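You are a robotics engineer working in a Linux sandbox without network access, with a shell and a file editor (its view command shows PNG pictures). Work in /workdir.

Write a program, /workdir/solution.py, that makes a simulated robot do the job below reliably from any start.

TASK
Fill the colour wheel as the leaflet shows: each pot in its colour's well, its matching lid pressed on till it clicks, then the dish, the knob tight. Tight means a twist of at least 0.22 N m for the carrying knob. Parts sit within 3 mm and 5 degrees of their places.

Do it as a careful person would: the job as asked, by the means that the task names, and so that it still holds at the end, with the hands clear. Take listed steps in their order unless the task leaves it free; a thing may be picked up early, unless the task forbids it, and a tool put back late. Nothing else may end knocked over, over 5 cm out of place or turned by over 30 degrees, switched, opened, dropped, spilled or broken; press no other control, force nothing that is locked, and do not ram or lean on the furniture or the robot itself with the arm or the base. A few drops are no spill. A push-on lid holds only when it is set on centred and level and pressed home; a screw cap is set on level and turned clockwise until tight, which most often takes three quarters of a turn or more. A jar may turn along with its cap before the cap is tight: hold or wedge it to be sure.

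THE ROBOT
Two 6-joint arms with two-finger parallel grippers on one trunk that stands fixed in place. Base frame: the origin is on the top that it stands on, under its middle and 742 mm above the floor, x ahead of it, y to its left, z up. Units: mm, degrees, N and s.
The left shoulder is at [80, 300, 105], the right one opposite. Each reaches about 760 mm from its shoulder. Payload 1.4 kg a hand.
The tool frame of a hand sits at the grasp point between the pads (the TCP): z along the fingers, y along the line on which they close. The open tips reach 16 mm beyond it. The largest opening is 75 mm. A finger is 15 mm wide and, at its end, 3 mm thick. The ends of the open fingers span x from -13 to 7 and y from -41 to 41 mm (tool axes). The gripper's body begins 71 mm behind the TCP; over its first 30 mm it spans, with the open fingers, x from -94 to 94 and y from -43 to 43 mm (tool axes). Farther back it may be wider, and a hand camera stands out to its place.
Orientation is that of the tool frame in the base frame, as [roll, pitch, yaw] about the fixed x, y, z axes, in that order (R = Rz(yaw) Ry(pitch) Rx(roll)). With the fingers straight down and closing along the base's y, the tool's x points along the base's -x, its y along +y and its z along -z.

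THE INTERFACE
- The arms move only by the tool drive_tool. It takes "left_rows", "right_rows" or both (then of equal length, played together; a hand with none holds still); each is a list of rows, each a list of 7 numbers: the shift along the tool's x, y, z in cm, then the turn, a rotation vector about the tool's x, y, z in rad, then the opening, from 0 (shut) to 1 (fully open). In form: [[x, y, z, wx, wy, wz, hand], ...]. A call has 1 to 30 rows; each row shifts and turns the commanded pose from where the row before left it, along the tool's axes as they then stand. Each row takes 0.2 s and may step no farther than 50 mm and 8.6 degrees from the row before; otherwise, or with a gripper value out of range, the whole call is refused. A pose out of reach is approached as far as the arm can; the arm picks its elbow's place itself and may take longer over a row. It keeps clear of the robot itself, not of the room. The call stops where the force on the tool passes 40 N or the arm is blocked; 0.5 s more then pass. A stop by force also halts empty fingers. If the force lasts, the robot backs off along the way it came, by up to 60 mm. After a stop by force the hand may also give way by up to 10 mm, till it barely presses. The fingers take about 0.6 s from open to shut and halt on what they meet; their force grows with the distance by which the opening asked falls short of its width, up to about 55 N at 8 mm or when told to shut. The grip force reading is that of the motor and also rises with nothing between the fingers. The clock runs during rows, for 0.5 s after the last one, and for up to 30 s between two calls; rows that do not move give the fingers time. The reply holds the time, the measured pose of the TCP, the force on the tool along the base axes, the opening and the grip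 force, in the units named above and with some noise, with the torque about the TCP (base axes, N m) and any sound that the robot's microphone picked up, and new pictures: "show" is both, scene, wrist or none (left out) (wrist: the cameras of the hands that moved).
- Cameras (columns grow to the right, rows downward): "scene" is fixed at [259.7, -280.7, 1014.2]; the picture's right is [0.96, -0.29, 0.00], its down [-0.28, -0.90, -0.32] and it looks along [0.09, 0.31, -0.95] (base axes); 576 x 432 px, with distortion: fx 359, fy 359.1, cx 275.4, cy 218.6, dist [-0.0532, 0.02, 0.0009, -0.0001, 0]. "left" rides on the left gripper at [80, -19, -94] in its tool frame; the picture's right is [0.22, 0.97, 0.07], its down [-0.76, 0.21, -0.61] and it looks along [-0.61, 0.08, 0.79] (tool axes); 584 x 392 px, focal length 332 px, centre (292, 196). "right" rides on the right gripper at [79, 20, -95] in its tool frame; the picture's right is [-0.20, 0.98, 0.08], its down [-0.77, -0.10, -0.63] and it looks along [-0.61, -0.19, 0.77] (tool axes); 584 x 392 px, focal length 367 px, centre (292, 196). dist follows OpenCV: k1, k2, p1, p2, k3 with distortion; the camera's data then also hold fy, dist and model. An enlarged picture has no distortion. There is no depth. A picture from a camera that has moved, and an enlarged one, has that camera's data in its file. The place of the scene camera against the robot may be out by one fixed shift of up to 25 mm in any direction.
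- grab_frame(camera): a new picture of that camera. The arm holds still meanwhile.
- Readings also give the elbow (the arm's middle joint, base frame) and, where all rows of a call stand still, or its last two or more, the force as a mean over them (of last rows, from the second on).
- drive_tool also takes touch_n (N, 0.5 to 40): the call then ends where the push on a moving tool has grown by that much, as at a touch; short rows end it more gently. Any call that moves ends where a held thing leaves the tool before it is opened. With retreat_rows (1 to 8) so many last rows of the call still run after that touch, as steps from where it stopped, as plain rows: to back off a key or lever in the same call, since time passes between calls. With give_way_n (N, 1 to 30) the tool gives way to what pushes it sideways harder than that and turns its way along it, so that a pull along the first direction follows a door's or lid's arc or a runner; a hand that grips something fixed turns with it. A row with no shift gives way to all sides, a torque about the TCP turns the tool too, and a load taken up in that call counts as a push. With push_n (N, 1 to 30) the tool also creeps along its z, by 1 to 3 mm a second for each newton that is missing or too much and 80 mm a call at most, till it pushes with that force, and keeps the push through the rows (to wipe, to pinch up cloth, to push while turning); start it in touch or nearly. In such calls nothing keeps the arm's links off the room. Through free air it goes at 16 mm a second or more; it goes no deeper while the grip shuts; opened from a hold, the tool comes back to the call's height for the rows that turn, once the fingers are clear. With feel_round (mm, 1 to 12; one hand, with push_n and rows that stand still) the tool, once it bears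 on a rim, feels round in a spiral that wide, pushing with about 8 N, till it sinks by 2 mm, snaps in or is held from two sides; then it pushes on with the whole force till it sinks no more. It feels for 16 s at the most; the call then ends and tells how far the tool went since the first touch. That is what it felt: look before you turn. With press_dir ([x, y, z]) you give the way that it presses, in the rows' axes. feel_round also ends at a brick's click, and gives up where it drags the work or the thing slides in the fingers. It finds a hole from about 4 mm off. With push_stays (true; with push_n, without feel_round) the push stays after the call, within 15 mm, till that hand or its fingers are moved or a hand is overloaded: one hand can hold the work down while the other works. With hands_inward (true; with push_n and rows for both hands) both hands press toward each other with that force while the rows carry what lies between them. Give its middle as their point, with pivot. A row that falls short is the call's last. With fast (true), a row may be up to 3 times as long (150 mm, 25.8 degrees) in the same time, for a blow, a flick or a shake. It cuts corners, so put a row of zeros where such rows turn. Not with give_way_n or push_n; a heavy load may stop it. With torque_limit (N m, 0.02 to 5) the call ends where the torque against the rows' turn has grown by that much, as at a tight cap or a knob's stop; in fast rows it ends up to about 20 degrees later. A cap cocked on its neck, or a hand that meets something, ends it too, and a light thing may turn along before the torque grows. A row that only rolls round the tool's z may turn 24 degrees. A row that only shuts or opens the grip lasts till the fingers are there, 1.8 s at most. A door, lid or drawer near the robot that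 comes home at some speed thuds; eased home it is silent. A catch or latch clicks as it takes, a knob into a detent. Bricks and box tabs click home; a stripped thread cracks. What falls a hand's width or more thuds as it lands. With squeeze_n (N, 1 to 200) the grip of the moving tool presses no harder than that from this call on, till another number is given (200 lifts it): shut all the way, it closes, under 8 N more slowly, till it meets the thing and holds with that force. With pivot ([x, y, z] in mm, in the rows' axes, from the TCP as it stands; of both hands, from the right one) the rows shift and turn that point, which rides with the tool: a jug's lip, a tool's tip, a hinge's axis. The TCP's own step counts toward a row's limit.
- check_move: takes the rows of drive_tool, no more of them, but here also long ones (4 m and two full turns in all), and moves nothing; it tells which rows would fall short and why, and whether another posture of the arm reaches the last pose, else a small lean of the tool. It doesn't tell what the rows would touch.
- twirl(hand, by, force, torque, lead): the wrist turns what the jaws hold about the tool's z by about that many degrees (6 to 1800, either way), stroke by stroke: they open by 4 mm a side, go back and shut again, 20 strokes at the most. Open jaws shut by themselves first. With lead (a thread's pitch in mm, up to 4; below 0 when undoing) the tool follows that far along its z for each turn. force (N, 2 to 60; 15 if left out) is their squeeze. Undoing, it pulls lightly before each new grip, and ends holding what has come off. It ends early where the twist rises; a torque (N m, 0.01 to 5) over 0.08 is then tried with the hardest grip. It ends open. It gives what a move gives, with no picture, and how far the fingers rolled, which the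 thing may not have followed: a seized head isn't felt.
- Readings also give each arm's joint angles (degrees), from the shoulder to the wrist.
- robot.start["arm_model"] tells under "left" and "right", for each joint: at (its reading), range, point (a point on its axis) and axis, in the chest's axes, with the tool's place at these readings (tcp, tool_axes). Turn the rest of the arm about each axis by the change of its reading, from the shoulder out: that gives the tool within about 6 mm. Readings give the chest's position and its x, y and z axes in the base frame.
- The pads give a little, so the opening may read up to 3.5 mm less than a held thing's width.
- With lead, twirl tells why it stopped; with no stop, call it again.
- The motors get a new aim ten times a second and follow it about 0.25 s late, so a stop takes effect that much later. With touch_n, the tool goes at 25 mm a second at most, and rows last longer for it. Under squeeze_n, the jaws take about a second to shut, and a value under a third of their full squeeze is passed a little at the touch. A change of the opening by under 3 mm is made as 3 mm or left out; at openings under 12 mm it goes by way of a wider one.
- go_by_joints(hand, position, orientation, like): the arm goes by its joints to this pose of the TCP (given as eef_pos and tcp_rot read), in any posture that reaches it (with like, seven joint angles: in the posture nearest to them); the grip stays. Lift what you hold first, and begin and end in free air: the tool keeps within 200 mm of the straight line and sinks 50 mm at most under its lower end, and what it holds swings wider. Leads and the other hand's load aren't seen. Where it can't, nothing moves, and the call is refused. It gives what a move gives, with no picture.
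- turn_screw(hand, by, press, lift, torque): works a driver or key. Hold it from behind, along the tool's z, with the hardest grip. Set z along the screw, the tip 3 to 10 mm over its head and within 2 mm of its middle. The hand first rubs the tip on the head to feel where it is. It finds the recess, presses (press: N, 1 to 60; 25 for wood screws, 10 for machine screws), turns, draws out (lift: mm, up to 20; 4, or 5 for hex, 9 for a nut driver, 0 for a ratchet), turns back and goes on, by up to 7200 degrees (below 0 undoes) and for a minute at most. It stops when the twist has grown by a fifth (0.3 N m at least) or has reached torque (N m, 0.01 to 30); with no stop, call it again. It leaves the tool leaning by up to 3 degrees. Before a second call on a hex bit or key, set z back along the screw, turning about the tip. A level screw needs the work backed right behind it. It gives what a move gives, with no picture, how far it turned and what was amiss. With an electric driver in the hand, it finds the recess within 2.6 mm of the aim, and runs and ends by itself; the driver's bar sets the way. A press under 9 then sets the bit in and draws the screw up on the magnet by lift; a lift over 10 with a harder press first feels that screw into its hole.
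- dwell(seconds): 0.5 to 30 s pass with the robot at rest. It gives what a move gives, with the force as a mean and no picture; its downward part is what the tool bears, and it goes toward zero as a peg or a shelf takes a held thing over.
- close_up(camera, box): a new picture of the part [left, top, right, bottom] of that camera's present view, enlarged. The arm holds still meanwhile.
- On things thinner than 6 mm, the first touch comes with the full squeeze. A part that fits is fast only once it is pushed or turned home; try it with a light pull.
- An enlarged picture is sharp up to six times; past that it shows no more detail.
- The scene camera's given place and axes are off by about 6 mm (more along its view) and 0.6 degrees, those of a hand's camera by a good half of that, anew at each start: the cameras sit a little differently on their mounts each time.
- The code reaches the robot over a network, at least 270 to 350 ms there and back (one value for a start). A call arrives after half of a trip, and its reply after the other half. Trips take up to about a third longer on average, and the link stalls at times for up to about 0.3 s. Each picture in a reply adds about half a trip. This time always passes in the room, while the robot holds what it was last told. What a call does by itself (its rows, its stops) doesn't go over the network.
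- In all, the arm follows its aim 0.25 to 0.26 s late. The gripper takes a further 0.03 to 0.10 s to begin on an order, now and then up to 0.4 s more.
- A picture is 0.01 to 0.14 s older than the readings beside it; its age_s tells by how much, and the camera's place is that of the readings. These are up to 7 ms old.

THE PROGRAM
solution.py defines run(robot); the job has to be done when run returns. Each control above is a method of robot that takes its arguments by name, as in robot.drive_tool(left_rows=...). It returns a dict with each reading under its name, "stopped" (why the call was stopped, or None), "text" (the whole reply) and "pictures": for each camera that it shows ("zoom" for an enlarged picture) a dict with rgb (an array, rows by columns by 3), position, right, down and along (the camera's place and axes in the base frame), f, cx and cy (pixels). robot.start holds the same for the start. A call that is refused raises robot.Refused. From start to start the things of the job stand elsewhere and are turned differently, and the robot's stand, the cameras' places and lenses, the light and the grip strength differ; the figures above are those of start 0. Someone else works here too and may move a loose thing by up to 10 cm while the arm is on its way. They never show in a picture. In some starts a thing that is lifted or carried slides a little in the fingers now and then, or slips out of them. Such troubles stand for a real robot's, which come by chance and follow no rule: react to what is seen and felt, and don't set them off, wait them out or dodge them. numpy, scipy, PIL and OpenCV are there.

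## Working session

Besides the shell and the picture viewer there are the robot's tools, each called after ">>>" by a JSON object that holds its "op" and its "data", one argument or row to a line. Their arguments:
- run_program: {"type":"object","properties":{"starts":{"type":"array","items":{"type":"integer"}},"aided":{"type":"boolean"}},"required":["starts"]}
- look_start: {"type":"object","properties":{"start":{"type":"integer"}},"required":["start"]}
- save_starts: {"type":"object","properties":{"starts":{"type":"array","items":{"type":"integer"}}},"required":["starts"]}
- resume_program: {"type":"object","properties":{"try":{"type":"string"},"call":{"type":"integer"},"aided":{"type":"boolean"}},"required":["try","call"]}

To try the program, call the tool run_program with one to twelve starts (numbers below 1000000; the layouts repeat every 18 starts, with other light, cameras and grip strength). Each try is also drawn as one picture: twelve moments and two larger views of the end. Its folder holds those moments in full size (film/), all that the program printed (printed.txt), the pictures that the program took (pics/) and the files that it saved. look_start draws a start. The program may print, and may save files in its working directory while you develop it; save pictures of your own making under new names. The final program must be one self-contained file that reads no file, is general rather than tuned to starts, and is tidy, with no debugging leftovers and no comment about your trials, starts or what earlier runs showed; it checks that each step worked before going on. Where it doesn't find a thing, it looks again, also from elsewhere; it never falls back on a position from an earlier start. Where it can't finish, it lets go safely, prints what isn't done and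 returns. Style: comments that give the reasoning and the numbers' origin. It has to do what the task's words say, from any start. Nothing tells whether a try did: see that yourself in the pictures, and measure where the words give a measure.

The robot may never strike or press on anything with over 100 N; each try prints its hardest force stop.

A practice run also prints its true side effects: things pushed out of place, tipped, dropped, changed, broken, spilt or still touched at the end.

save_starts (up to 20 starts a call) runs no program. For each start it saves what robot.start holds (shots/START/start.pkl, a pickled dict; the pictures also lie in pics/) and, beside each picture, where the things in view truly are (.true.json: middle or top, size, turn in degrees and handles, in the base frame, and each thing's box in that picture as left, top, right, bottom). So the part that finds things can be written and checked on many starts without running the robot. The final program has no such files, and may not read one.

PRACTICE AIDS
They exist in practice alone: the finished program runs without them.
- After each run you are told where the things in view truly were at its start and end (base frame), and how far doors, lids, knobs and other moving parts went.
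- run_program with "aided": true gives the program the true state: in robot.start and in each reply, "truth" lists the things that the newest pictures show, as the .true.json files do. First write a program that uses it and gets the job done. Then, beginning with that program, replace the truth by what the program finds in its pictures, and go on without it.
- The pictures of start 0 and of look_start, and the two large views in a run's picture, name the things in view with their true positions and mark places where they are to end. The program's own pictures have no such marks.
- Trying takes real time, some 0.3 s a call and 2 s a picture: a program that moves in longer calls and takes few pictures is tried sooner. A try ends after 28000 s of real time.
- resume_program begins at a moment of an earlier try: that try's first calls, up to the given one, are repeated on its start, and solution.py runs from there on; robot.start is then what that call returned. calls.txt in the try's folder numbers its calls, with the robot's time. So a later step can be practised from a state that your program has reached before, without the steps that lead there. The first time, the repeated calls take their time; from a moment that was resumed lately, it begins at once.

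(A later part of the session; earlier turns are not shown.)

```bash
cd /workdir && cat src/h_skills.py
```

```text
# ---------------------------------------------------------------------------
# Taking and putting. Each approach is corrected from a close look, so that only the
# last centimetres rest on the arm's readings.
# ---------------------------------------------------------------------------

ATTEMPTS = 28


def measure_hold(scene, arm, picture):
    """Finds how the load sits in the hand. Between the pads it can slide and pitch, but little else.

    As a rule it has stayed put, and the picture only refines what is known.
    """
    view = scene.unblocked(arm.view(picture, past_fingers=False), arm.load, arm.held)
    view.pose = arm.camera
    guess = shift(-arm.hold[1, 3] * Y) @ arm.hold
    fits = [fit(arm.load.outline, [view], guess, [0.7, 0.3, 0.7, 0.3, 0.4, 0.3], 3)]
    fits += [fit(arm.load.outline, [view], nudge(guess, np.r_[0, 0, 0, pitch * Y]), [4, 0.7, 4, 2, 8, 2], reach)
             for pitch, reach in ((0, 3), (0, 10), (-12, 8), (12, 8))]
    merits = [convincing(met, seen) - 0.1 * (k > 0) for k, (_, met, seen) in enumerate(fits)]
    hold = fits[np.argmax(merits)][0]
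    note("   hold", gap(arm.hold, hold), np.argmax(merits), np.round(merits, 2).tolist())
    plain = view.sees(arm.load.bodies(hold)[0]).mean() > 0.6 or max(merits) > merits[0] + 0.25
    if plain and max(merits) > 0.35:
        arm.hold = hold
    shot("hold", view, [(arm.load, hold)])


def take(scene, thing):
    """Shuts a hand on a thing, and gives its arm. The grasp is planned anew from a look just above it."""
    arm, tool, _ = plan_carry(scene, thing)
    try:
        for _ in range(4):
            travel(scene, arm, arm.posture(raised(tool, HOVER)))
            view = arm.look()
            scene.refresh(view)
            shot("hover", view, [(t, t.pose) for t in scene.standing_about()])
            if thing.pose is None:
                raise Trouble(f"the {thing.name} is not where it was")
            arm, tool, _ = plan_carry(scene, thing)
            away = gap(arm.tool, raised(tool, HOVER))
            if arm is view.arm and norm(away[:3]) < 20 and norm(away[3:]) < 12:
                come_down(arm, thing, tool)
                shut_on(arm, thing)
                return arm
        raise Trouble(f"the {thing.name} could not be made out")
    finally:
        arm.shunned.append(arm.posture(tool))  # if it has to be taken here again, then not like this


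def come_down(arm, thing, tool):
    """Lowers the fingers round a thing, 8 mm clear of it."""
    note(" take", thing.name, arm.side, arm.posture(tool).round(), "pitch", angle(tool[:3, 0], Z) - 90, "lean", angle(tool[:3, 1], thing.pose[:3, 2]) - 90, "tilt", angle(thing.pose[:3, 2], Z))
    arm.opening = thing.width + 16 + abs(angle(tool[:3, 1], thing.pose[:3, 2]) - 90) / 4
    arm.line(raised(tool, 28), rest=1)
    # 8 N is the least push that stands out from the joints' friction.
    stopped = arm.line(raised(tool, 24), raised(tool, 1), pace=5, touch_n=8)["stopped"]
    if arm.tool[2, 3] > tool[2, 3] + (4 if stopped else 8):
        raise Trouble(f"the fingers met something on the way down to the {thing.name}")
    note("   down", gap(tool, arm.tool))
    arm.settle(tool[:3, 3], 1.2)


def shut_on(arm, thing):
    arm.fingers(0)
    note("   shut", arm.width, thing.width)
    if not -5 < arm.width - thing.width < 4:
        raise Trouble(f"the fingers missed the {thing.name}")
    arm.load, arm.hold, arm.clicks = thing, inv(arm.tool) @ thing.pose, 0
    thing.lose()


def let_go(arm, pose):
    """Opens the fingers a little and draws them off the load, which is left in this pose."""
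    thing, arm.load = arm.load, None
    thing.pose, thing.fallen = pose, False
    arm.fingers(thing.width + 10)
    top = raised(arm.tool, HOVER)
    arm.line(top)
    if norm(gap(arm.tool, top)[:3]) > 6:
        arm.line(top)
    arm.fingers(WIDEST)


def sight_load(scene, arm):
    """Measures the load and what it goes onto in one picture."""
    thing, picture = arm.load, arm.picture()
    measure_hold(scene, arm, picture)
    if thing is scene.dish and norm((arm.held - thing.place)[:2, 3]) < 50:
        return  # from here the dish hides the whole wheel
    view = arm.view(picture)
    if find_wheel(scene, view) > 25:
        raise Trouble("the wheel has been moved")
    # A pot has 1.4 mm of play in its well, and the dish 0.5 on the post.
    base = thing.base
    if base is scene.dish or (base is not scene.wheel and (arm.held - thing.place)[2, 3] > 25):
        pose, merit = scene.measure_together([base], view, [4, 4, 1, 0.6, 0.6, 1], 4)
        note("   base", gap(base.place, pose), merit)
        shot("base", scene.unblocked(view, base, pose), [(base, pose)])
        if merit > 0.3:
            base.pose = pose


def rehearse(scene, thing):
    """Sights the wheel with the hand still empty, from the posture in which a thing is to be put on it."""
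    arm, tool, pose = plan_carry(scene, thing)
    costs, tools = best_headings(scene, arm, thing, pose, (inv(thing.pose) @ tool)[None], thing.width + 10)
    if thing.is_on(pose) and np.isfinite(costs[0]):
        travel(scene, arm, arm.posture(shift(HOVER * Z) @ tools[0]))
        find_wheel(scene, arm.look())


def sight_past_dish(scene, arm):
    """Over the wheel the dish blinds the camera, so the last look at the wheel is from beside it."""
    view, known = arm.look(), scene.wheel.pose
    steps = np.concatenate([distance * AROUND[::2] for distance in (90, 120, 150, 180)])
    postures = arm.posture(shift(steps) @ arm.tool)
    rim = apply(known, 100 * AROUND + 40 * Z)
    shown = np.array([view.sees(rim - step).mean() for step in steps])
    costs = norm(steps) / 100 + shortfall(shown, 0.5, 0.1)
    costs += shortfall(leeway(postures), 5, 1) + shortfall(scene.room(arm, postures), 20, 3)
    note("  aside", steps[costs.argmin()], shown[costs.argmin()], costs.min())
    arm.line(shift(steps[costs.argmin()]) @ arm.tool, rest=1, show="wrist")
    sight_load(scene, arm)
    # Such a look errs by up to 10 mm, so it counts only for as much as it shows.
    change = gap(known, scene.wheel.pose)
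    if norm(change[:2]) < 12:
        scene.move_wheel(nudge(known, shown[costs.argmin()] * change))
    arm.line(nudge(arm.held, misfit(arm, Dish.ENTRY + 25)) @ inv(arm.hold), rest=1, show="wrist")


def misfit(arm, height=0.0):
    """The step that would bring the load level and centred, this high over its place."""
    goal = arm.load.place @ shift(height * Z)
    tilting = np.degrees(np.cross(arm.held[:3, 2], goal[:3, 2]))
    return np.r_[(goal - arm.held)[:3, 3], tilting[:2], arm.load.turning(arm.held)]


def askew(arm):
    """Whether the load has tipped in the fingers, as it does when one side of it bears on a rim."""
    return norm(misfit(arm)[3:5]) > 6


def sight_line(arm):
    """The direction from the camera to the load."""
    return unit((arm.held - arm.tool @ arm.camera)[:3, 3])


def spiral(arm, attempt):
    """Where to set the load down against its place: with each attempt the aim winds farther out."""
    ahead = unit(sight_line(arm) * [1, 1, 0])
    along, across = np.sqrt(max(attempt - 1, 0) / ATTEMPTS) * spoke(137.5 * attempt)[:2] * arm.load.DOUBT
    return (arm.load.BIAS + along) * ahead + across * np.cross(Z, ahead)


def poise(scene, arm, aim):
    """Brings the load level, just over its place and shifted by aim."""
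    entry = arm.load.ENTRY * arm.load.scale
    sight_load(scene, arm)
    if norm(misfit(arm)[3:]) > 2.2 or norm(misfit(arm, entry)[:3]) > 18:
        arm.line(nudge(arm.held, misfit(arm, entry + 12)) @ inv(arm.hold), pace=5, rest=1, show="wrist")
        sight_load(scene, arm)
        note("  levelled", -misfit(arm, entry + 12))
    for height in (6, 5, 4):
        arm.shift_by(misfit(arm, entry + height)[:3] + aim, show="wrist")
        sight_load(scene, arm)
        if norm((misfit(arm)[:3] + aim)[:2]) < 1.1:
            break
    note("  poised", 0, uvz(arm, entry), aim)


def insert(scene, arm):
    """Lowers the load lightly, and tells whether it sank into its place."""
    thing = arm.load
    for force in (4, 8):
        arm.touch_down(force, -misfit(arm)[2], show="wrist")
        sight_load(scene, arm)
        offset, ray = -misfit(arm)[:3], sight_line(arm)
        binding = 5 < offset[2] < thing.ENTRY - 7 and not askew(arm)  # part of the way down the post
        if not binding:
            break
    # A picture tells distance along the line of sight only to about 3 mm, so the height
    # is also taken where that line passes the place.
    abreast = offset[2] - ray[2] * (offset[:2] @ ray[:2]) / (ray[:2] @ ray[:2])
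    note("  peck", uvz(arm), "seen", abreast, arm.force)
    sunk = 0.7 * offset[2] + 0.3 * abreast < (thing.REST + thing.ENTRY) / 2
    return arm.clicks or (sunk and norm(offset[:2]) < 10 and not askew(arm))


def start_thread(arm):
    """The same for the knob. It sinks by a mere 2 mm, so a small turn and a light pull tell whether it is on."""
    arm.press(3, 9, swung(arm.tool, arm.held[:3, 3], -4 * np.arange(1, 8)))
    low = arm.tool[2, 3]
    note("  set on", uvz(arm), arm.force)
    arm.press(-4, 6)
    note("  pulled", arm.tool[2, 3] - low, uvz(arm), arm.force)
    caught = arm.tool[2, 3] < low + 5
    if caught:
        arm.press(1, 5)
    return caught


def carry(scene, arm, anew=False):
    """Sets the load on its place or, if this grasp won't do for that, leaves it on a free spot."""
    thing = arm.load
    _, tool, pose = plan_carry(scene, thing, arm, anew)
    note(" put", thing.name, "final" if thing.is_on(pose) else pose[:3, 3], arm.posture(tool).round())
    if not thing.is_on(pose):
        travel(scene, arm, arm.posture(shift(HOVER * Z) @ tool))
        arm.line(shift(12 * Z) @ tool, pace=5, touch_n=8)
        arm.touch_down(4, (arm.held - pose)[2, 3])
        note("  set down", gap(pose, arm.held)[:3], arm.force)
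        if arm.held[2, 3] > pose[2, 3] + 9:
            scene.blocked.append(pose[:3, 3])
            raise Trouble(f"something is in the {thing.name}'s way on the mat")
        return let_go(arm, level(arm.held) if angle(pose[:3, 2], Z) < 45 else arm.held)
    travel(scene, arm, arm.posture(shift(max(HOVER, thing.ENTRY + 28) * Z) @ tool))
    if thing is scene.dish:
        sight_past_dish(scene, arm)
    drifts = [np.zeros(3)]  # on the way down the arm drifts by 1 or 2 mm, much the same each time
    for attempt in range(ATTEMPTS):
        aim = spiral(arm, attempt) - np.mean(drifts, 0)
        poise(scene, arm, aim)
        above = shift(misfit(arm, thing.ENTRY + 14)[2] * Z) @ arm.tool
        if start_thread(arm) if thing is scene.knob else insert(scene, arm):
            return
        drifts.append(np.clip(-misfit(arm)[:3] - aim, -3, 3) * [1, 1, 0])
        arm.line(above, pace=4, rest=1, show="wrist")
    carry(scene, arm, anew=True)
    if thing.base is not scene.wheel and inspect(scene, [thing.base]):
        thing.base.lose()
    raise Trouble(f"the {thing.name} did not go in")


def press_home(scene, arm):
    """Such lids take up to 25 N; the robot stops at 40. One that has tipped is not pressed again."""
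    for force in (30, 35):
        if not arm.clicks:
            arm.bear_down(force)
        if arm.clicks:
            return
        sight_load(scene, arm)
        if askew(arm):
            break
    raise Trouble(f"the {arm.load.name} did not click")


def arc(scene, arm, centre, step, count):
    """Up to count postures round the knob, step degrees apart, as far as the arm can go."""
    postures = arm.posture(swung(arm.tool, centre, step * np.arange(count + 1)))
    spare = np.min([leeway(postures) - 4, postures[:, 2] - 48, scene.room(arm, postures, WIDEST, [scene.knob]) - 3], 0)
    return postures[:np.argmax(np.r_[spare < min(spare[0], 0), True])]


def tighten(scene, arm, idle):
    """Turns on by 2 degrees at a time while the knob resists. Tells whether it got tight.

    idle is the twist that is read while it turns freely. Once seated, it takes 0.024 N m more for
    each degree; 0.30 N m is the 0.22 asked for and as much as the reading wavers.
    """
    postures = arc(scene, arm, arm.held[:3, 3], -2, 25)
    slack = 0
    for before, after in zip(postures, postures[1:]):
        arm.send([before, after, after, after])
        note("  twist", arm.twist - idle, arm.width)
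        slack = slack + 1 if arm.twist < idle + 0.08 else 0
        if arm.twist > idle + 0.30 or slack > 5:
            break
    return arm.twist > idle + 0.30


def screw(scene, arm):
    """Turns the knob down, which takes some six turns, stroke by stroke until it is tight."""
    knob = arm.load
    grasp, height, idle = inv(arm.hold), knob.REST, [0.08]
    for _ in range(50):
        start, centre = arm.tool, arm.held[:3, 3]
        stopped = arm.play(arc(scene, arm, centre, -5, 29), torque_limit=0.2)["stopped"]
        note("  stroke", gap(start, arm.tool)[5], arm.force, arm.twist, arm.width, "wheel", heading(scene.wheel.pose[:3, 0]))
        if stopped or arm.twist > np.median(idle) + 0.12:
            if tighten(scene, arm, np.median(idle)):
                return
        else:
            idle.append(arm.twist)
        height = max(0, height + 1.25 * gap(start, arm.tool)[5] / 360)  # the pitch of an M8 thread
        knob.pose, arm.load = knob.place @ shift(height * Z), None
        arm.fingers(WIDEST)
        back = arc(scene, arm, centre, 6.5, 22)
        arm.play([*back, back[-1]], show="wrist")
        find_wheel(scene, arm.look())
        knob.pose = knob.place @ shift(height * Z)
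        tool = knob.pose @ turn(Z, heading(arm.tool[:3, 1]) - heading((knob.pose @ grasp)[:3, 1])) @ grasp
        arm.line(tool, rest=1)
        arm.settle(tool[:3, 3], 2)
        shut_on(arm, knob)
        arm.hold = inv(grasp)
    raise Trouble("the knob did not get tight")


def leave(scene, arm):
    """Lets go of the load in its place, and looks whether it stays there."""
    thing = arm.load
    thing.home = True
    let_go(arm, thing.place)
    view = arm.look()
    try:
        find_wheel(scene, view)
        if sits(scene, thing, view):
            return
    except Trouble:
        pass  # other views follow
    if inspect(scene, [thing]):
        thing.lose()
        raise Trouble(f"the {thing.name} does not sit in its place")


def square_up(scene, arm):
    """Turns the dish on the post until its ribs point at the wells. They show well only with the hand raised."""
    dish = arm.load
    for _ in range(3):
        tool = arm.tool
        leave(scene, arm)
        travel(scene, arm, arm.posture(raised(tool, HOVER)))
        view = arm.look()
        find_wheel(scene, view)
        pose, _ = scene.measure_together([dish], view, [4, 4, 2, 1, 1, 1], 5)
        turning = dish.turning(dish.oriented(view, pose))
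        note("ribs", turning)
        if abs(turning) < 2.5:  # half of the 5 degrees allowed; the view errs by about 1
            return
        come_down(arm, dish, tool)
        shut_on(arm, dish)
        arm.line(swung(arm.tool, arm.held[:3, 3], turning), rest=1)
```

```bash
cd /workdir && cat src/d_arm.py src/a_geometry.py
```

```text
# ---------------------------------------------------------------------------
# An arm. Its readings are degrees and millimetres out, so it carries its own corrections,
# which Scene.calibrate finds from pictures of the wheel.
# ---------------------------------------------------------------------------

WIDEST = 75.0
# Friction holds each joint this many degrees behind its command.
STICTION = np.array([0.07, 0.18, 0.15, 0.5, 0.5, 0.55])
# Measured by pressing on the table: 450 N m / rad at the big joints, 11 at the wrist; here in N mm / degree^2.
STIFFNESS = np.array([137, 137, 137, 3.5, 3.5, 3.5])
# Raised over its own foot, out of the other arm's way.
PARKED = np.array([0.0, -10, 50, 80, 0, 0])
# A finger is a wedge with its front edge at x = 7. Traced in the hand cameras' pictures,
# from the tip up: (z, x of the back edge, thickness).
FINGER = np.array([(16, -4.3, 2.7), (11, -9.7, 3.4), (0, -17.9, 4.9), (-12, -26.9, 7), (-24, -45, 12), (-35, -62, 16.7), (-48, -92, 26)])
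PADDING = 0.65  # the pads stand this far proud of the fingers
# The point of the pads that goes on a thing's axis: 4.5 short of the tip, mid-wedge.
PAD = np.array([0, 0, 11.5])
# Balls (x, y, z, radius) that cover the links in the scene camera's pictures, in the axes of wrist and elbow.
WRIST_BALLS = np.array([(68, 0, -WRIST, 45)])
FOREARM_BALLS = np.array([(0, 0, 0, 75), (20, 0, 55, 65), (95, 0, 60, 55), (170, 0, 60, 52), (*FOREARM, 55)])


def finger_corners(width):
    """The corners of both fingers and of the rail that carries them, in the tool frame."""
    corners = np.array([(x, width / 2 + PADDING + y, z) for z, back, thick in FINGER for x in (back, 7) for y in (0, thick)])
    rail = np.array([(x, y, z) for x in (-92, 9) for y in (-66, 66) for z in (-80, -50)])
    return corners, corners * [1, -1, 1], rail


def open_fingers(eye):
    """The open fingers' silhouette: down the back edge, over the tip and up the outer edge."""
    knots = np.array([(back, 0, z) for z, back, _ in FINGER[3::-1]] + [(6, 0, 16), (6, 2.7, 16)]
                     + [(7, thick, z) for z, _, thick in FINGER[2:6]]) + (WIDEST / 2 + PADDING) * Y
    inwards = [Y] * 4 + [-Z] + [-Y] * 4
    return np.concatenate([edges(np.linspace(a, b, 6)[1:-1] * mirror, unit(b - a) * mirror, inward * mirror, -WHITE)
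                           for a, b, inward in zip(knots, knots[1:], inwards) for mirror in (1, 1 - 2 * Y)])


def hand_balls(width, camera):
    """Balls (x, y, z, radius) that fill the hand. Those far from the tips have 4 mm to spare."""
    balls = [(x, side * (width / 2 + PADDING + thick / 2), z - 1.5, thick / 2)
             for (z, back, thick), count in zip(FINGER, (2, 3, 4, 4, 4, 4, 5))
             for x in np.linspace(back + thick / 2, 7 - thick / 2, count) for side in (-1, 1)]
    balls += [(x, y, -69, 21) for x in (-80, -55, -30, -5) for y in (-31, 0, 31)]
    balls += [(-44, 0, -110, 38), (-44, 0, -166, 52), (-78, 0, -94, 24)]
    housing = apply(camera, -12 * Z)
    balls += [(*housing, 24), (45, housing[1], -113, 16), (15, housing[1], -116, 16)]
    return np.array(balls)


def camera_pose(picture):
    pose = shift(picture["position"])
    pose[:3, :3] = Rotation.from_matrix(np.c_[picture["right"], picture["down"], picture["along"]]).as_matrix()
    return pose


def paced(path):
    """Rows along a path of postures, slow at both ends and well within 50 mm and 8.6 degrees each."""
    poses = forward(path)
    steps = inv(poses[:-1]) @ poses[1:]
    turns = np.degrees(Rotation.from_matrix(steps[:, :3, :3]).magnitude())
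    sizes = np.max([norm(steps[:, :3, 3]) / 24, turns / 4.5, abs(np.diff(path, axis=0)).max(1) / 5], 0)
    return resampled(path, sizes, np.sin(np.linspace(0, np.pi / 2, int(sizes.sum()) + 3)[1:]) ** 2)


class Arm:
    def __init__(self, robot, side):
        self.robot, self.side = robot, side
        self.mount = shift([*robot.start["arm_model"][side]["point"][0][:2], 0])
        self.foot = self.mount
        self.offsets = np.zeros(6)
        self.lag = np.zeros(6)
        self.balance = np.ones(3)
        self.opening = WIDEST
        self.station = PARKED  # where it stays while the other arm moves
        self.load = self.hold = None  # the held thing and its pose in the tool frame
        self.shunned = []  # postures that have been tried for the present part
        self.clicks = 0  # how many it has heard
        self.read(robot.start)
        self.camera = self.bracket = inv(self.tool) @ camera_pose(robot.start["pictures"][side])

    def read(self, reply):
        pose = shift(reply[self.side + "_eef_pos"])
        pose[:3, :3] = Rotation.from_euler("xyz", reply[self.side + "_tcp_rot"], degrees=True).as_matrix()
        self.q = backward(inv(self.mount) @ pose)
        self.width = reply[self.side + "_width"]
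        self.pictures = dict(reply["pictures"])
        self.force = np.array(reply.get(self.side + "_mean force", reply[self.side + "_ft_force"]))
        self.twist = reply[self.side + "_torque"][2]
        return reply

    def pose(self, q):
        return self.foot @ forward(q + self.offsets)

    def posture(self, pose):
        return backward(inv(self.foot) @ pose) - self.offsets

    @property
    def tool(self):
        return self.pose(self.q)

    @property
    def held(self):
        return self.tool @ self.hold

    def balls(self, q, width, laden):
        """Centres and radii of balls that fill the hand, the forearm and, if laden, the load."""
        _, elbow, wrist, _, tool = (self.foot @ link for link in links(q + self.offsets))
        hand = hand_balls(width, self.camera)
        if laden and self.load:
            hand = np.r_[hand, np.pad(np.concatenate(self.load.bodies(self.hold))[::3], ((0, 0), (0, 1)))]
        centres = [apply(link, balls[:, :3]) for link, balls in ((tool, hand), (wrist, WRIST_BALLS), (elbow, FOREARM_BALLS))]
        return np.concatenate(centres, -2), np.r_[hand, WRIST_BALLS, FOREARM_BALLS][:, 3]

    def stump(self):
        """Its foot plate and first joints, as cylinders (pose, radius, low, high), as large as check_move takes them to be."""
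        plate = [(self.foot @ shift(y * Y), 45, 0, 62) for y in (-72, -24, 24, 72)]
        return plate + [(self.foot, 52, 0, 140)]

    def limbs(self, q):
        """The rest of the arm in this posture, as cylinders."""
        shoulder, elbow, wrist, _, tool = (self.foot @ link for link in links(q + self.offsets))
        forearm = standing(elbow[:3, 3], wrist[:3, 3] - elbow[:3, 3])
        return [(shoulder, 42, 0, 305), (forearm, 45, 0, 295), (tool, 105, -230, -45), (tool, 60, -45, 16)]

    def view(self, picture, past_fingers=True):
        view = View(picture, self.tool @ self.camera, self.balance)
        if past_fingers:
            view = view.behind([apply(self.tool, corners) for corners in finger_corners(self.width)], 5)
            view = view.behind(self.load.bodies(self.held) if self.load else [])
        view.arm, view.q = self, self.q
        return view

    def picture(self):
        """The picture that came with the last move, or else a new one."""
        if self.side not in self.pictures:
            self.play([self.q], show="wrist")
        return self.pictures.pop(self.side)

    def look(self):
        return self.view(self.picture())

    def find_fingers(self, views):
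        """Corrects the camera's seat by the open fingers, which alone are dark in all these views."""
        view = copy.copy(views[0])
        brightest = np.max([view.rgb for view in views], (0, 3))
        view.rgb = np.dstack([np.minimum(brightest, 130)] * 3)
        view.pose, view.clear = self.bracket, np.ones_like(view.clear)
        seat, met, seen = fit(open_fingers, [view], np.eye(4), [8] * 3 + [0.3] * 3, 12)
        note("fingers", self.side, seat[:3, 3], met, seen)
        if met > 0.7 * seen:
            self.camera = self.bracket = inv(seat) @ self.bracket

    def send(self, aims, **options):
        """Takes the commanded posture from the first of these through the others, one a row."""
        poses = forward(aims)
        rows = [np.r_[step[:3, 3] / 10, np.radians(turn_vector(step)), self.opening / WIDEST].tolist()
                for step in inv(poses[:-1]) @ poses[1:]]
        for first in range(0, len(rows), 30):
            try:
                reply = self.read(self.robot.drive_tool(**{self.side + "_rows": rows[first:first + 30]}, **options))
            except self.robot.Refused as refusal:
                raise Trouble(f"a move was refused ({refusal})") from refusal
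            tell(reply)
            self.clicks += "snap" in reply["text"]
            if self.load and self.width < self.load.width - 10:
                lost, self.load = self.load, None
                lost.last_seen, lost.fallen = self.tool[:3, 3], True
                raise Trouble(f"the {lost.name} slipped out")
            if reply["stopped"]:
                return reply
        if "out of reach" in reply["text"] and norm((forward(self.q) - poses[-1])[:3, 3]) > 8:
            raise Trouble("the robot was in its own way")
        return reply

    def play(self, postures, **options):
        """Drives through these postures. Gives the last reply."""
        aims, before = [self.q + self.lag], self.q
        for q in postures:
            # Leading each joint by its friction makes a long move end within about 2 mm.
            self.lag = np.clip(self.lag + 0.1 * (q - before), -STICTION, STICTION)
            aims.append(q + self.lag)
            before = q
        return self.send(aims, **options)

    def line(self, *poses, pace=8.0, rest=0, **options):
        """Goes straight through these poses, by pace mm a row, and rests for some rows."""
        path = []
        for start, end in zip((self.tool, *poses), poses):
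            step = gap(start, end)
            count = int(max(norm(step[:3]) / pace, norm(step[3:]) / 4)) + 1
            path += [nudge(start, step * (k + 1) / count) for k in range(count)]
        postures = self.posture(np.array(path + path[-1:] * rest))
        if leeway(postures).min() < min(-2.5, leeway(self.q) - 0.5):
            raise Trouble("a pose is out of reach")
        return self.play(postures, **options)

    def shift_by(self, *steps, pace=2.0, **options):
        """Fine steps of the TCP or the load, by the three big joints alone, since the wrist sticks most."""
        tip = self.hold if self.load else np.eye(4)
        postures, aim = [self.q], (self.tool @ tip)[:3, 3]
        for step in steps:
            count = int(norm(step) / pace) + 1
            for _ in range(count):
                aim = aim + step / count
                here, *beside = (self.pose(postures[-1] + 0.1 * np.eye(4, 6, -1)) @ tip)[:, :3, 3]
                slopes = 10 * (beside - here)
                turns = np.linalg.solve(slopes @ slopes.T + 0.05 * np.eye(3), slopes @ (aim - here))
                postures.append(postures[-1] + np.r_[turns, 0, 0, 0])
        return self.play(postures[1:] + postures[-1:], **options)

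    def settle(self, point, within):
        """Creeps up on a point close by, but not against a push."""
        rest = self.force
        for _ in range(4):
            step = point - self.tool[:3, 3]
            if norm(step) > within and norm(self.force - rest) < 9:
                self.shift_by(np.clip(0.85 * step, -3, 3))

    def fingers(self, opening, **options):
        self.opening = min(opening, WIDEST)
        return self.play([self.q] * 2, **options)

    def bear_down(self, force):
        """Presses down harder and harder until something clicks, then eases off.

        Left alone, the soft wrist would send up to half of the push sideways, so each joint
        is led by as much as it gives under a push that is plumb.
        """
        start = aim = self.q + self.lag
        rest, clicks = self.force, self.clicks
        for share in (0.3, 0.55, 0.75, 0.9, 1, 1, 1):
            slopes = 10 * (apply(self.pose(self.q + 0.1 * np.eye(6)), [PAD])[:, 0] - apply(self.tool, PAD))
            step = slopes @ np.clip(self.force - rest - share * force * Z, -10, 10) / STIFFNESS
            if self.send(aim + np.minimum(np.arange(6) / 3, 1)[:, None] * step)["stopped"]:
                return  # after a stop the robot has eased off by itself
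            aim = aim + step
            note("   bear", self.force - rest, aim - self.q, gap(self.pose(start), self.tool))
            if self.clicks > clicks:
                break
        self.send(np.linspace(aim, start, 8))
        note("   eased", self.force - rest, gap(self.pose(start), self.tool))

    def press(self, force, rows, then=(), **options):
        """Creeps straight down (up, for a force below 0) until it pushes that hard; then goes on through some poses.

        In free air it goes 1.6 mm a row.
        """
        way = (-np.sign(force) * self.tool[2, :3]).tolist()
        return self.play([self.q] * rows + [self.posture(pose) for pose in then], push_n=abs(force), press_dir=way, **options)

    def touch_down(self, force, depth, **options):
        """Lowers the load until it bears on something, which is to be expected this far below."""
        for rows in (5 + max(int(depth / 2), 0), 5, 5):
            self.press(force, rows, **options)
            if self.force[2] > 0.4 * force:
                break


import copy

import cv2
import numpy as np
from scipy.ndimage import gaussian_filter1d, maximum_filter1d, minimum_filter1d
from scipy.optimize import least_squares, linear_sum_assignment
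from scipy.spatial.transform import Rotation

# ---------------------------------------------------------------------------
# Geometry. Lengths are in mm, angles in degrees, poses are 4 x 4 matrices.
# ---------------------------------------------------------------------------

X, Y, Z = np.eye(3)


class Trouble(Exception):
    """A step did not work; the caller may look again and have another go."""


def norm(v):
    return np.linalg.norm(v, axis=-1)


def unit(v):
    return v / np.maximum(norm(v), 1e-9)[..., None]


def turn(axis, degrees=1.0):
    """Pose(s) turned about an axis, whose length multiplies the angle(s)."""
    vectors = np.radians(np.asarray(degrees, float))[..., None] * axis
    T = np.zeros(vectors.shape[:-1] + (4, 4))
    T[..., :3, :3] = Rotation.from_rotvec(vectors.reshape(-1, 3)).as_matrix().reshape(vectors.shape + (3,))
    T[..., 3, 3] = 1
    return T


def shift(v):
    v = np.asarray(v, float)
    T = np.tile(np.eye(4), v.shape[:-1] + (1, 1))
    T[..., :3, 3] = v
    return T


def inv(T):
    return np.linalg.inv(T)


def apply(T, points):
    """Points carried by one pose, or a list of points by each of many poses."""
    origin = T[:3, 3] if T.ndim == 2 else T[..., None, :3, 3]
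    return np.asarray(points, float) @ np.swapaxes(T[..., :3, :3], -1, -2) + origin


def turn_vector(T):
    return Rotation.from_matrix(T[:3, :3]).as_rotvec(degrees=True)


def nudge(T, step):
    """T shifted by step[:3] and turned about its own origin by step[3:], in the outer axes."""
    moved = turn(step[3:]) @ T
    moved[:3, 3] = T[:3, 3] + step[:3]
    return moved


def gap(A, B):
    """The step that nudges A onto B."""
    return np.r_[B[:3, 3] - A[:3, 3], turn_vector(B @ inv(A))]


def angle(a, b):
    return np.degrees(np.arccos(np.clip((unit(a) * unit(b)).sum(-1), -1, 1)))


def heading(v):
    return np.degrees(np.arctan2(v[..., 1], v[..., 0]))


def spoke(degrees):
    """Level unit vector(s) at these headings."""
    t = np.radians(degrees)
    return np.stack([np.cos(t), np.sin(t), 0 * t], -1)


def plan_grid(xs, ys, height):
    return np.stack(np.meshgrid(xs, ys, [height], indexing="ij"), -1)[:, :, 0].astype(float)


def resampled(path, sizes, shares):
    """The points at these shares of a path whose steps have these sizes."""
    gone = np.r_[0, np.cumsum(sizes + 1e-6)]
    return np.stack([np.interp(shares * gone[-1], gone, column) for column in path.T], -1)


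def level(pose):
    """The same place and heading, flat at height 0."""
    return shift(pose[:3, 3] * [1, 1, 0]) @ turn(Z, heading(pose[:3, 0]))


def swung(pose, centre, degrees):
    """Pose(s) turned about an upright axis."""
    return shift(centre) @ turn(Z, degrees) @ shift(-centre) @ pose


def standing(origin, axis=Z):
    """The pose of a round thing with this axis."""
    return shift(origin) @ turn(unit(np.cross(Z, axis) + 1e-7 * X), angle(Z, axis))


# ---------------------------------------------------------------------------
# Kinematics. The link lengths are those of robot.start["arm_model"]. A posture is
# (swing, shoulder, elbow, wrist pitch, wrist side, roll).
# ---------------------------------------------------------------------------

SHOULDER = np.array([20.0, 0, 105])
UPPER_ARM = 264.0
FOREARM = np.array([245.0, 0, 60])
WRIST = 74.0
HAND = np.array([44.0, 0, 166.3])
DOWN = turn(Y, 180)
# The joints' ranges less 3 degrees; the elbow stays off its stretched position at 14 degrees.
JOINT_LOW = np.array([-140, -80, 26, -85, -80, -115])
JOINT_HIGH = np.array([140, 112, 170, 85, 80, 115])


def links(q):
    """Poses of shoulder, elbow, wrist, hand root and TCP against the arm's foot."""
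    swing, lift, bend, pitch, side, roll = np.moveaxis(np.asarray(q, float), -1, 0)
    shoulder = turn(Z, swing) @ shift(SHOULDER) @ turn(Y, lift)
    elbow = shoulder @ shift(UPPER_ARM * Z) @ turn(Y, bend - 90)
    wrist = elbow @ shift(FOREARM) @ turn(Y, pitch - 90)
    root = wrist @ shift(-WRIST * Z) @ turn(X, side) @ turn(Z, roll) @ DOWN
    return shoulder, elbow, wrist, root, root @ shift(HAND)


def forward(q):
    return links(q)[-1]


def backward(T):
    """Posture(s) for TCP pose(s); a pose too far away comes out with the elbow stretched."""
    root = T[..., :3, 3] - T[..., :3, :3] @ HAND
    swing = heading(root)
    M = turn(Z, -swing) @ T @ DOWN
    lean = np.arctan2(M[..., 0, 2], M[..., 2, 2])
    side = -np.arcsin(np.clip(M[..., 1, 2], -1, 1))
    roll = np.arctan2(M[..., 1, 0], M[..., 1, 1])
    out = norm(root[..., :2]) - SHOULDER[0] + WRIST * np.sin(lean)
    up = root[..., 2] - SHOULDER[2] + WRIST * np.cos(lean)
    fore = norm(FOREARM)
    fold = np.arccos(np.clip((out**2 + up**2 - UPPER_ARM**2 - fore**2) / (2 * UPPER_ARM * fore), -1, 1))
    lift = np.arctan2(out, up) - np.arctan2(fore * np.sin(fold), UPPER_ARM + fore * np.cos(fold))
    bend = fold + np.arctan2(FOREARM[2], FOREARM[0])
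    rest = np.degrees([lift, bend, lean + np.pi - lift - bend, side, roll])
    return np.stack([swing, *rest], -1)


def leeway(q):
    """Degrees to the nearest joint limit; below 0 the posture is out of reach."""
    return np.minimum(q - JOINT_LOW, JOINT_HIGH - q).min(-1)
```

```bash
cd /workdir && cat src/e_scene.py
```

```text
# ---------------------------------------------------------------------------
# The scene. Its origin is where the wheel first stands, on top of the mat.
# ---------------------------------------------------------------------------

TABLE = -11.3  # the mat's thickness
SURE = 0.45  # a true outline meets edges along 0.6 to 0.9 of its length, a false one along up to 0.4


def box_distance(beyond):
    """Signed distance to a box, from how far a point lies beyond each pair of its sides."""
    return norm(np.maximum(beyond, 0)) + np.minimum(beyond.max(-1), 0)


def cylinder_distance(points, radius, low, high):
    heights = points[..., 2]
    return box_distance(np.stack([np.hypot(points[..., 0], points[..., 1]) - radius, np.maximum(low - heights, heights - high)], -1))


def convincing(met, seen):
    """The share of an outline that met edges, marked down where little of it was in sight."""
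    return met / (seen + 12)


class Scene:
    def __init__(self, arms):
        self.arms = arms
        self.wheel = wheel = Wheel("wheel")
        wheel.pose, wheel.home = np.eye(4), True
        self.pots = [Pot(f"{colour} pot", tint, wheel, well + Wheel.WELL_FLOOR * Z)
                     for colour, tint, well in zip(COLOURS, TINTS, Wheel.WELLS)]
        self.lids = [Lid(f"{colour} lid", pot.tint, pot, 30.2 * Z) for colour, pot in zip(COLOURS, self.pots)]
        self.dish = Dish("dish", 3 * WHITE, wheel, Wheel.COLLAR * Z)
        self.knob = Knob("knob", BROWN - 0.45 * WHITE, self.dish, 23.4 * Z)
        self.parts = [*self.pots, *self.lids, self.dish, self.knob]
        self.sightings = []
        self.blocked = []  # spots on the mat that turned out not to be free
        self.chance = np.random.default_rng(0)
        self.mat = np.eye(4)
        self.mat_half = np.array([180.0, 370])
        self.wall = 410.0
        # The robot's base frame. Until the wheel is seen, the origin is the middle of the arms' reach.
        self.stand = shift(-450 * X)
        for arm in arms:
            arm.foot = self.stand @ arm.mount

    def standing_about(self, but=()):
        return [thing for thing in (self.wheel, *self.parts) if thing.pose is not None and thing not in but]

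    def unblocked(self, view, thing, pose):
        """The view with whatever stands between the camera and this thing masked out."""
        if thing is self.wheel:
            return view.behind(thing.bodies(pose)[1:] + [body for other in self.standing_about([thing]) for body in other.bodies()])
        distance = norm(thing.middle(pose) - view.eye)
        bodies = [body for other in self.standing_about([thing]) for body in other.bodies()
                  if norm(body.mean(0) - view.eye) < distance]
        disc = self.wheel.bodies()[0]
        if norm((pose - self.wheel.pose)[:2, 3]) < self.wheel.radius:
            bodies = [body for body in bodies if not np.array_equal(body, disc)]
        return view.behind(bodies, 2)

    def other(self, arm):
        return self.arms[arm is self.arms[0]]

    def measure(self, thing, view, pose, spread, reach):
        """A thing's pose as this view has it, fitted from a guess, and how convincing it is."""
        view = self.unblocked(view, thing, pose)
        pose, met, seen = fit(thing.outline, [view], pose, spread, reach)
        return pose, convincing(met, seen) - self.off_colour(thing, view, pose)

    def off_colour(self, thing, view, pose):
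        """A mark-down for a pot or lid whose colour comes nearer to that of another."""
        if thing is self.dish:
            return 0.15  # having no colour, it finds false edges more easily
        colours = view.colours(apply(pose, thing.skin(apply(inv(pose), view.eye))))
        if thing is self.knob or not len(colours):
            return 0
        apart = angle(chroma(np.median(colours, 0)), np.array([thing.tint] + [pot.tint for pot in self.pots]))
        return max(apart[0] - apart.min(), apart[0] - 20) / 50

    def in_sight(self, thing, view, pose):
        """What shows of the outline of the wheel or of a thing on it."""
        outline = thing.outline(apply(inv(pose), view.eye))
        points = apply(pose, outline["at"])
        proud = apply(inv(self.wheel.pose), points)[:, 2] > Wheel.FACE * thing.scale - 0.5
        return outline[proud & self.unblocked(view, thing, pose).sees(points)]

    def measure_together(self, things, view, spread, reach):
        """The pose of the first of these things, by all of them as one body, and how convincing it is."""
        pose = things[0].pose
        outline = np.concatenate([carried(inv(pose) @ thing.pose, self.in_sight(thing, view, thing.pose)) for thing in things])
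        pose, met, seen = fit(lambda eye: outline, [view], pose, spread, reach)
        return pose, convincing(met, seen)

    def move_wheel(self, pose):
        """What is on the wheel goes with it."""
        change = pose @ inv(self.wheel.pose)
        for thing in [self.wheel] + [part for part in self.parts if part.home]:
            thing.pose = change @ thing.pose

    # --- Calibration ---

    def sight_wheel(self, view, extent, turns=(0,)):
        """The wheel's pose as this view has it, sought within extent of the known one, or None.

        A wrist that is 8 degrees out makes it seem 50 mm higher or lower.
        """
        for rise in (0, 25, -25, 50, -50, 75, -75):
            pose = self.wheel.spot(view, shift(rise * Z) @ self.wheel.pose, extent, turns)
            for _ in range(2):
                pose, met, seen = fit(self.wheel.outline, [self.unblocked(view, self.wheel, pose)], pose, [20] * 3 + [5] * 3, 10)
            note("sight", rise, gap(self.wheel.pose, pose), met, seen)
            if met > 100 and convincing(met, seen) > 0.6:
                return pose
        return None

    def add_sighting(self, view, pose):
        outline = self.wheel.outline(view.eye)[::2]
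        at, pixels, normal, found = self.unblocked(view, self.wheel, pose).find(outline, pose, 0.8)
        good = found & (norm(pixels - view.pixels(apply(pose, at))) < 1)
        self.sightings.append((view, at[good] / self.wheel.scale, pixels[good], normal[good]))

    def calibrate(self):
        """Fits the joints' offsets, the feet, the cameras' seats and the kit's size to the sightings."""
        arm_doubt = np.r_[0.1, [2.5] * 5, [6] * 3, [1.5] * 3, [0.4] * 3, [0.35] * 3]
        doubt = np.r_[0.03, [40] * 3, 1, 1, 8, arm_doubt, arm_doubt]

        def misses(guess):
            values = guess * doubt
            for thing in (self.wheel, *self.parts):
                thing.scale = 1 + values[0]
            for arm, (offsets, foot, camera) in zip(self.arms, values[7:].reshape(2, 3, 6)):
                arm.offsets, arm.camera = offsets, nudge(np.eye(4), camera) @ arm.bracket
                arm.foot = nudge(nudge(self.stand, values[1:7]) @ arm.mount, foot)
                views = [sighting[0] for sighting in self.sightings if sighting[0].arm is arm]
                for view, tool in zip(views, arm.pose(np.array([view.q for view in views] + [arm.q]))):
                    view.pose = tool @ arm.camera
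            # A picture's edges share the joints' play, so each counts as if it were 8 px out.
            return np.concatenate([guess] + [((view.pixels(at * self.wheel.scale) - pixels) * normal).sum(1) / 8
                                             for view, at, pixels, normal in self.sightings])

        left = misses(least_squares(misses, 0 * doubt, ftol=1e-4).x)
        return 8 * left[len(doubt):].std()

    def learn_colours(self, views):
        """Takes each camera's colour cast from the wheel's white middle, and the hues from its sectors."""
        def colour(views, points):
            points = (points + Wheel.FACE * Z) * self.wheel.scale
            views = [self.unblocked(view, self.wheel, self.wheel.pose) for view in views]
            return np.median(np.concatenate([view.colours(points) for view in views]), 0)

        for arm in self.arms:
            own = [view for view in views if view.arm is arm]
            white = colour(own, 21 * AROUND)
            arm.balance = white.mean() / white
            for view in own:
                view.rgb *= arm.balance
        for pot, lid, well in zip(self.pots, self.lids, Wheel.WELLS):
            pot.tint = lid.tint = unit(chroma(colour(views, 0.6 * well + 6 * AROUND)))

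    # --- The mat and the wall ---

    def measure_room(self, views):
        """Finds the mat's sides, where dark turns to light, and the foot of the wall on the left."""
        views = [view.behind(self.wheel.bodies()) for view in views]

        def steps(yaw, ranges, half_length, height):
            """The median step in log brightness across each line that lies square to this heading."""
            points = apply(turn(Z, yaw), plan_grid(ranges, np.arange(-half_length, half_length, 6), height))
            rises = []
            for view in views:
                pixels = view.pixels(points)
                good = (sample(view.clear, pixels) > 0.9) & (angle(view.eye - points, Z) < 62)
                rise = gaussian_filter1d(np.log(sample(view.rgb, pixels)[..., 0] + 10), 3, axis=0, order=1, mode="nearest")
                rises.append(np.ma.array(rise, mask=~minimum_filter1d(good, 11, axis=0)))
            rises = np.ma.concatenate(rises, 1)
            return np.ma.median(rises, 1).filled(0) * (rises.count(1) > 12)

        for k, (ranges, half_length) in enumerate([(np.arange(150.0, 215), 330), (np.arange(330.0, 440), 160)]):
            strength = sum(np.sqrt(steps(90 * k + yaw, ranges, half_length, 0).clip(0)) for yaw in (0, 180))
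            note("mat", ranges[strength.argmax()], strength.max())
            if strength.max() < 0.1:
                return False
            self.mat_half[k] = ranges[strength.argmax()]
        # The wall brightens where it rises from the gap behind the table; by touch, it is 2 to 8 farther.
        # A wall that doesn't show is taken to begin right behind the mat.
        ranges = self.mat_half[1] + np.arange(20, 120)
        strength = steps(90, ranges, 200, TABLE)
        peaks = (strength == maximum_filter1d(strength, 7)) & (strength > 0.5 * strength.max())
        self.wall = ranges[peaks.argmax()] + 2
        note("wall", self.wall, ranges[peaks], (100 * strength[peaks]).round(1))
        return True

    def off_mat(self, points):
        return box_distance(abs(apply(inv(self.mat), points)[..., :2]) - self.mat_half)

    def clearance(self, centres, radii, but=(), more=()):
        """The least gap between these balls and the room, the things and more cylinders."""
        on_mat = apply(inv(self.mat), centres)
        x, y, z = np.moveaxis(on_mat, -1, 0)
        # Fingertips have to come within 3 mm of the floor, so it is counted 6 farther off.
        floor = 6 + np.minimum(z - TABLE, box_distance(abs(on_mat + 50 * Z) - [*self.mat_half, 50]))
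        # The leaflet stands behind the mat and leans back by over 25 degrees.
        leaflet = 0.9 * (self.mat_half[0] + 15 - x) + 0.42 * z
        # The scene camera shows a counter, 160 higher than the table, 70 past the mat's far right corner.
        counter = box_distance(np.stack([100 - x, y + self.mat_half[1] + 50, z - 175], -1))
        gaps = np.min([floor, leaflet, counter, self.wall - y], 0)
        cylinders = [(thing.pose, *solid) for thing in self.standing_about(but) for solid in thing.solids]
        cylinders += [(self.stand, 60, 0, 1000), *more] + [part for arm in self.arms for part in arm.stump()]
        for pose, radius, low, high in cylinders:
            near = norm(centres - pose[:3, 3]) < radii + np.hypot(radius, max(high, -low)) + 50
            gaps[near] = np.minimum(gaps[near], cylinder_distance(apply(inv(pose), centres[near]), radius, low, high))
        return (gaps - radii).min(-1)

    def room(self, arm, q, width=None, but=()):
        """The clearance of an arm in these postures while the other is at its station.

        With a width it is that of the bare hand so far open, else of the hand as it is.
        """
        other = self.other(arm)
        centres, radii = arm.balls(q, width or max(arm.width, arm.opening), width is None)
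        gaps = cylinder_distance(apply(inv(arm.foot @ links(q)[0]), centres), 44, -40, UPPER_ARM) - radii
        upper_arm = gaps[..., :-len(FOREARM_BALLS)].min(-1)
        return np.minimum(upper_arm, self.clearance(centres, radii, but, other.limbs(other.station)))

    # --- Finding loose things ---

    def rests(self, thing, spot):
        """The ways that a thing can rest about this spot, as (pose, spread, handicap)."""
        def posed(height, axis):
            return standing(np.r_[spot[:2], height], axis) @ shift(-thing.height / 2 * Z)

        ways = []
        if thing.fallen:
            axes = [Z] + [-Z] * (not isinstance(thing, Cap)) + [axis + rise * Z for rise in (2, 0.7, 0) for axis in AROUND[::6]]
            ways += [(posed(spot[2], axis), [15] * 6, 0.1) for axis in axes]
        if norm(spot[:2] - self.wheel.pose[:2, 3]) < self.wheel.radius:
            return ways
        beyond = self.off_mat(spot)
        floors = [0.0] * int(beyond < 15) + [TABLE] * int(beyond > thing.radius - 15)
        ways += [(posed(floor + thing.height / 2, Z), [15, 15, 1.5, 0.5, 0.5, 1], 0) for floor in floors]
        if -12 < beyond < thing.radius + 20:
            # Over the mat's edge it leans by 17 to 29 degrees, with its rim on the table.
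            outward = unit(np.array([self.off_mat(spot + way) - beyond for way in np.eye(3)]))
            ways.append((posed(TABLE + 0.37 * thing.radius + 0.46 * thing.height, Z + 0.4 * outward), [15, 15, 2, 5, 5, 1], 0.02))
        if isinstance(thing, (Pot, Knob)):
            ways += [(posed(floor + thing.radius, axis), [15, 15, 2, 2, 2, 30], 0.06) for floor in floors for axis in AROUND[::6]]
        return ways

    def reading(self, thing, views, spot):
        """The merit and pose of the way to rest at this spot that the nearest views agree on best."""
        about, rim = shift(spot * [1, 1, 0]), spot + thing.radius * AROUND
        views = [self.unblocked(view, thing, about) for view in views if view.sees(rim).mean() > 0.5]
        views = sorted(views, key=lambda view: norm(view.eye - spot) / (0.01 + view.sees(rim).mean()))[:4]
        best, fits = 0, [(0, about)]
        for k, view in enumerate(views):
            if k > 1 and best > SURE + 0.15:
                break
            for pose, spread, handicap in self.rests(thing, spot):
                pose = view.slid(thing.outline(apply(inv(pose), view.eye)), pose, 12 + 0.4 * thing.radius)
                pose, met, seen = fit(thing.outline, [view], pose, spread, 8)
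                merit = convincing(met, seen) - handicap - self.off_colour(thing, view, pose)
                best = max(best, merit)
                if merit > SURE - 0.15:
                    others = [fit(thing.outline, [other], pose, [4, 4, 1.5, 1, 1, 2], 6)[1:] for other in views if other is not view]
                    fits.append((merit + sum(convincing(*counts) - handicap for counts in others), pose))
        return best, max(fits, key=lambda result: result[0])[1]

    def spots(self, thing, views):
        """The likeliest places of a thing, from plans of where the pictures show its colour."""
        far, side = self.mat_half + 30
        ground = apply(self.mat, plan_grid(np.arange(-far - 200, far, 4), np.arange(-side - 60, side + 60, 4), 14))
        grids = np.array([ground + rise * Z for rise in ((0, 15, 30, 45, 60, 75) if thing.fallen else (0,))])
        alike = self.wheel.bodies()
        if thing.fallen:
            alike = [body for other in self.standing_about() if other.tint is thing.tint for body in other.bodies()]
            alike += [self.wheel.sector(k) for k, pot in enumerate(self.pots) if pot.tint is thing.tint]
        views = [view.behind(alike) for view in views]
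        likenesses = [thing.likeness(view).astype(np.float32) for view in views]
        layers = []
        for grid in grids:
            total, count = 0, 0.3
            for view, likeness in zip(views, likenesses):
                pixels = view.pixels(grid)
                steep = np.clip((65 - angle(view.eye - grid, Z)) / 25, 0, 1)
                total = total + steep * sample(likeness, pixels)
                count = count + steep * sample(view.clear, pixels)
            near, around = (cv2.GaussianBlur(total / count, (0, 0), thing.radius / k) for k in (8, 3))
            layers.append(near - around)
        blobs = np.max(layers, 0)
        peaks = (blobs == cv2.dilate(blobs, np.ones((11, 11)))) & (blobs > 0.08)
        spots = grids[(np.argmax(layers, 0)[peaks], *np.nonzero(peaks))][np.argsort(-blobs[peaks])[:5]]
        # On its own colour it doesn't stand out.
        return [*spots, thing.middle(thing.place) + 6 * Z] if thing.fallen else spots

    def identify(self, things, views):
        """Gives those of these things that show in the views their poses, one thing to a site."""
        found = [(*self.reading(thing, views, spot), k) for k, thing in enumerate(things) for spot in self.spots(thing, views)]
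        found = [reading for reading in found if reading[0] > SURE]
        sites = [(thing.middle(), thing.radius) for thing in self.standing_about([self.wheel])]
        known, poses = len(sites), {}
        gains = np.zeros((len(things), known + len(found)))
        for merit, pose, k in sorted(found, key=lambda reading: -reading[0]):
            sites.append((things[k].middle(pose), things[k].radius))
            site = next(n for n, (middle, radius) in enumerate(sites) if norm(middle - sites[-1][0]) < 0.6 * (radius + things[k].radius))
            if site < len(sites) - 1:
                sites.pop()
            if site >= known and not gains[k, site]:
                gains[k, site], poses[k, site] = merit - SURE, pose
        for k, site in zip(*linear_sum_assignment(gains, maximize=True)):
            things[k].pose = poses.get((k, site))
            things[k].merit = gains[k, site] + SURE

    def refresh(self, view):
        """Measures the loose things close to the camera anew; those that have gone are lost."""
        for thing in self.standing_about([self.wheel]):
            if thing.home or norm(thing.middle() - view.eye) > 250:
                continue
            if self.unblocked(view, thing, thing.pose).sees(thing.bodies()[0]).mean() > 0.75:
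                readings = [self.reading(thing, [view], thing.middle())]
                # As a rule it rests as it did before.
                for spread, favour in (([10, 10, 2, 0.5, 0.5, 1], 0.12), ([10, 10, 2, 3, 3, 10], 0.05)):
                    pose, merit = self.measure(thing, view, thing.pose, spread, 10)
                    readings.append((merit + favour, pose))
                merit, pose = max(readings, key=lambda result: result[0])
                note("   see", thing.name, merit, gap(thing.pose, pose)[:3], "at", pose[:3, 3], "tilt", angle(pose[:3, 2], Z))
                if merit > SURE:
                    thing.pose = thing.oriented(self.unblocked(view, thing, pose), pose)
                    note("   FLIP", thing.name) if thing.pose is not pose else None
                else:
                    thing.lose()
        self.identify([thing for thing in self.parts if thing.pose is None], [view])
```

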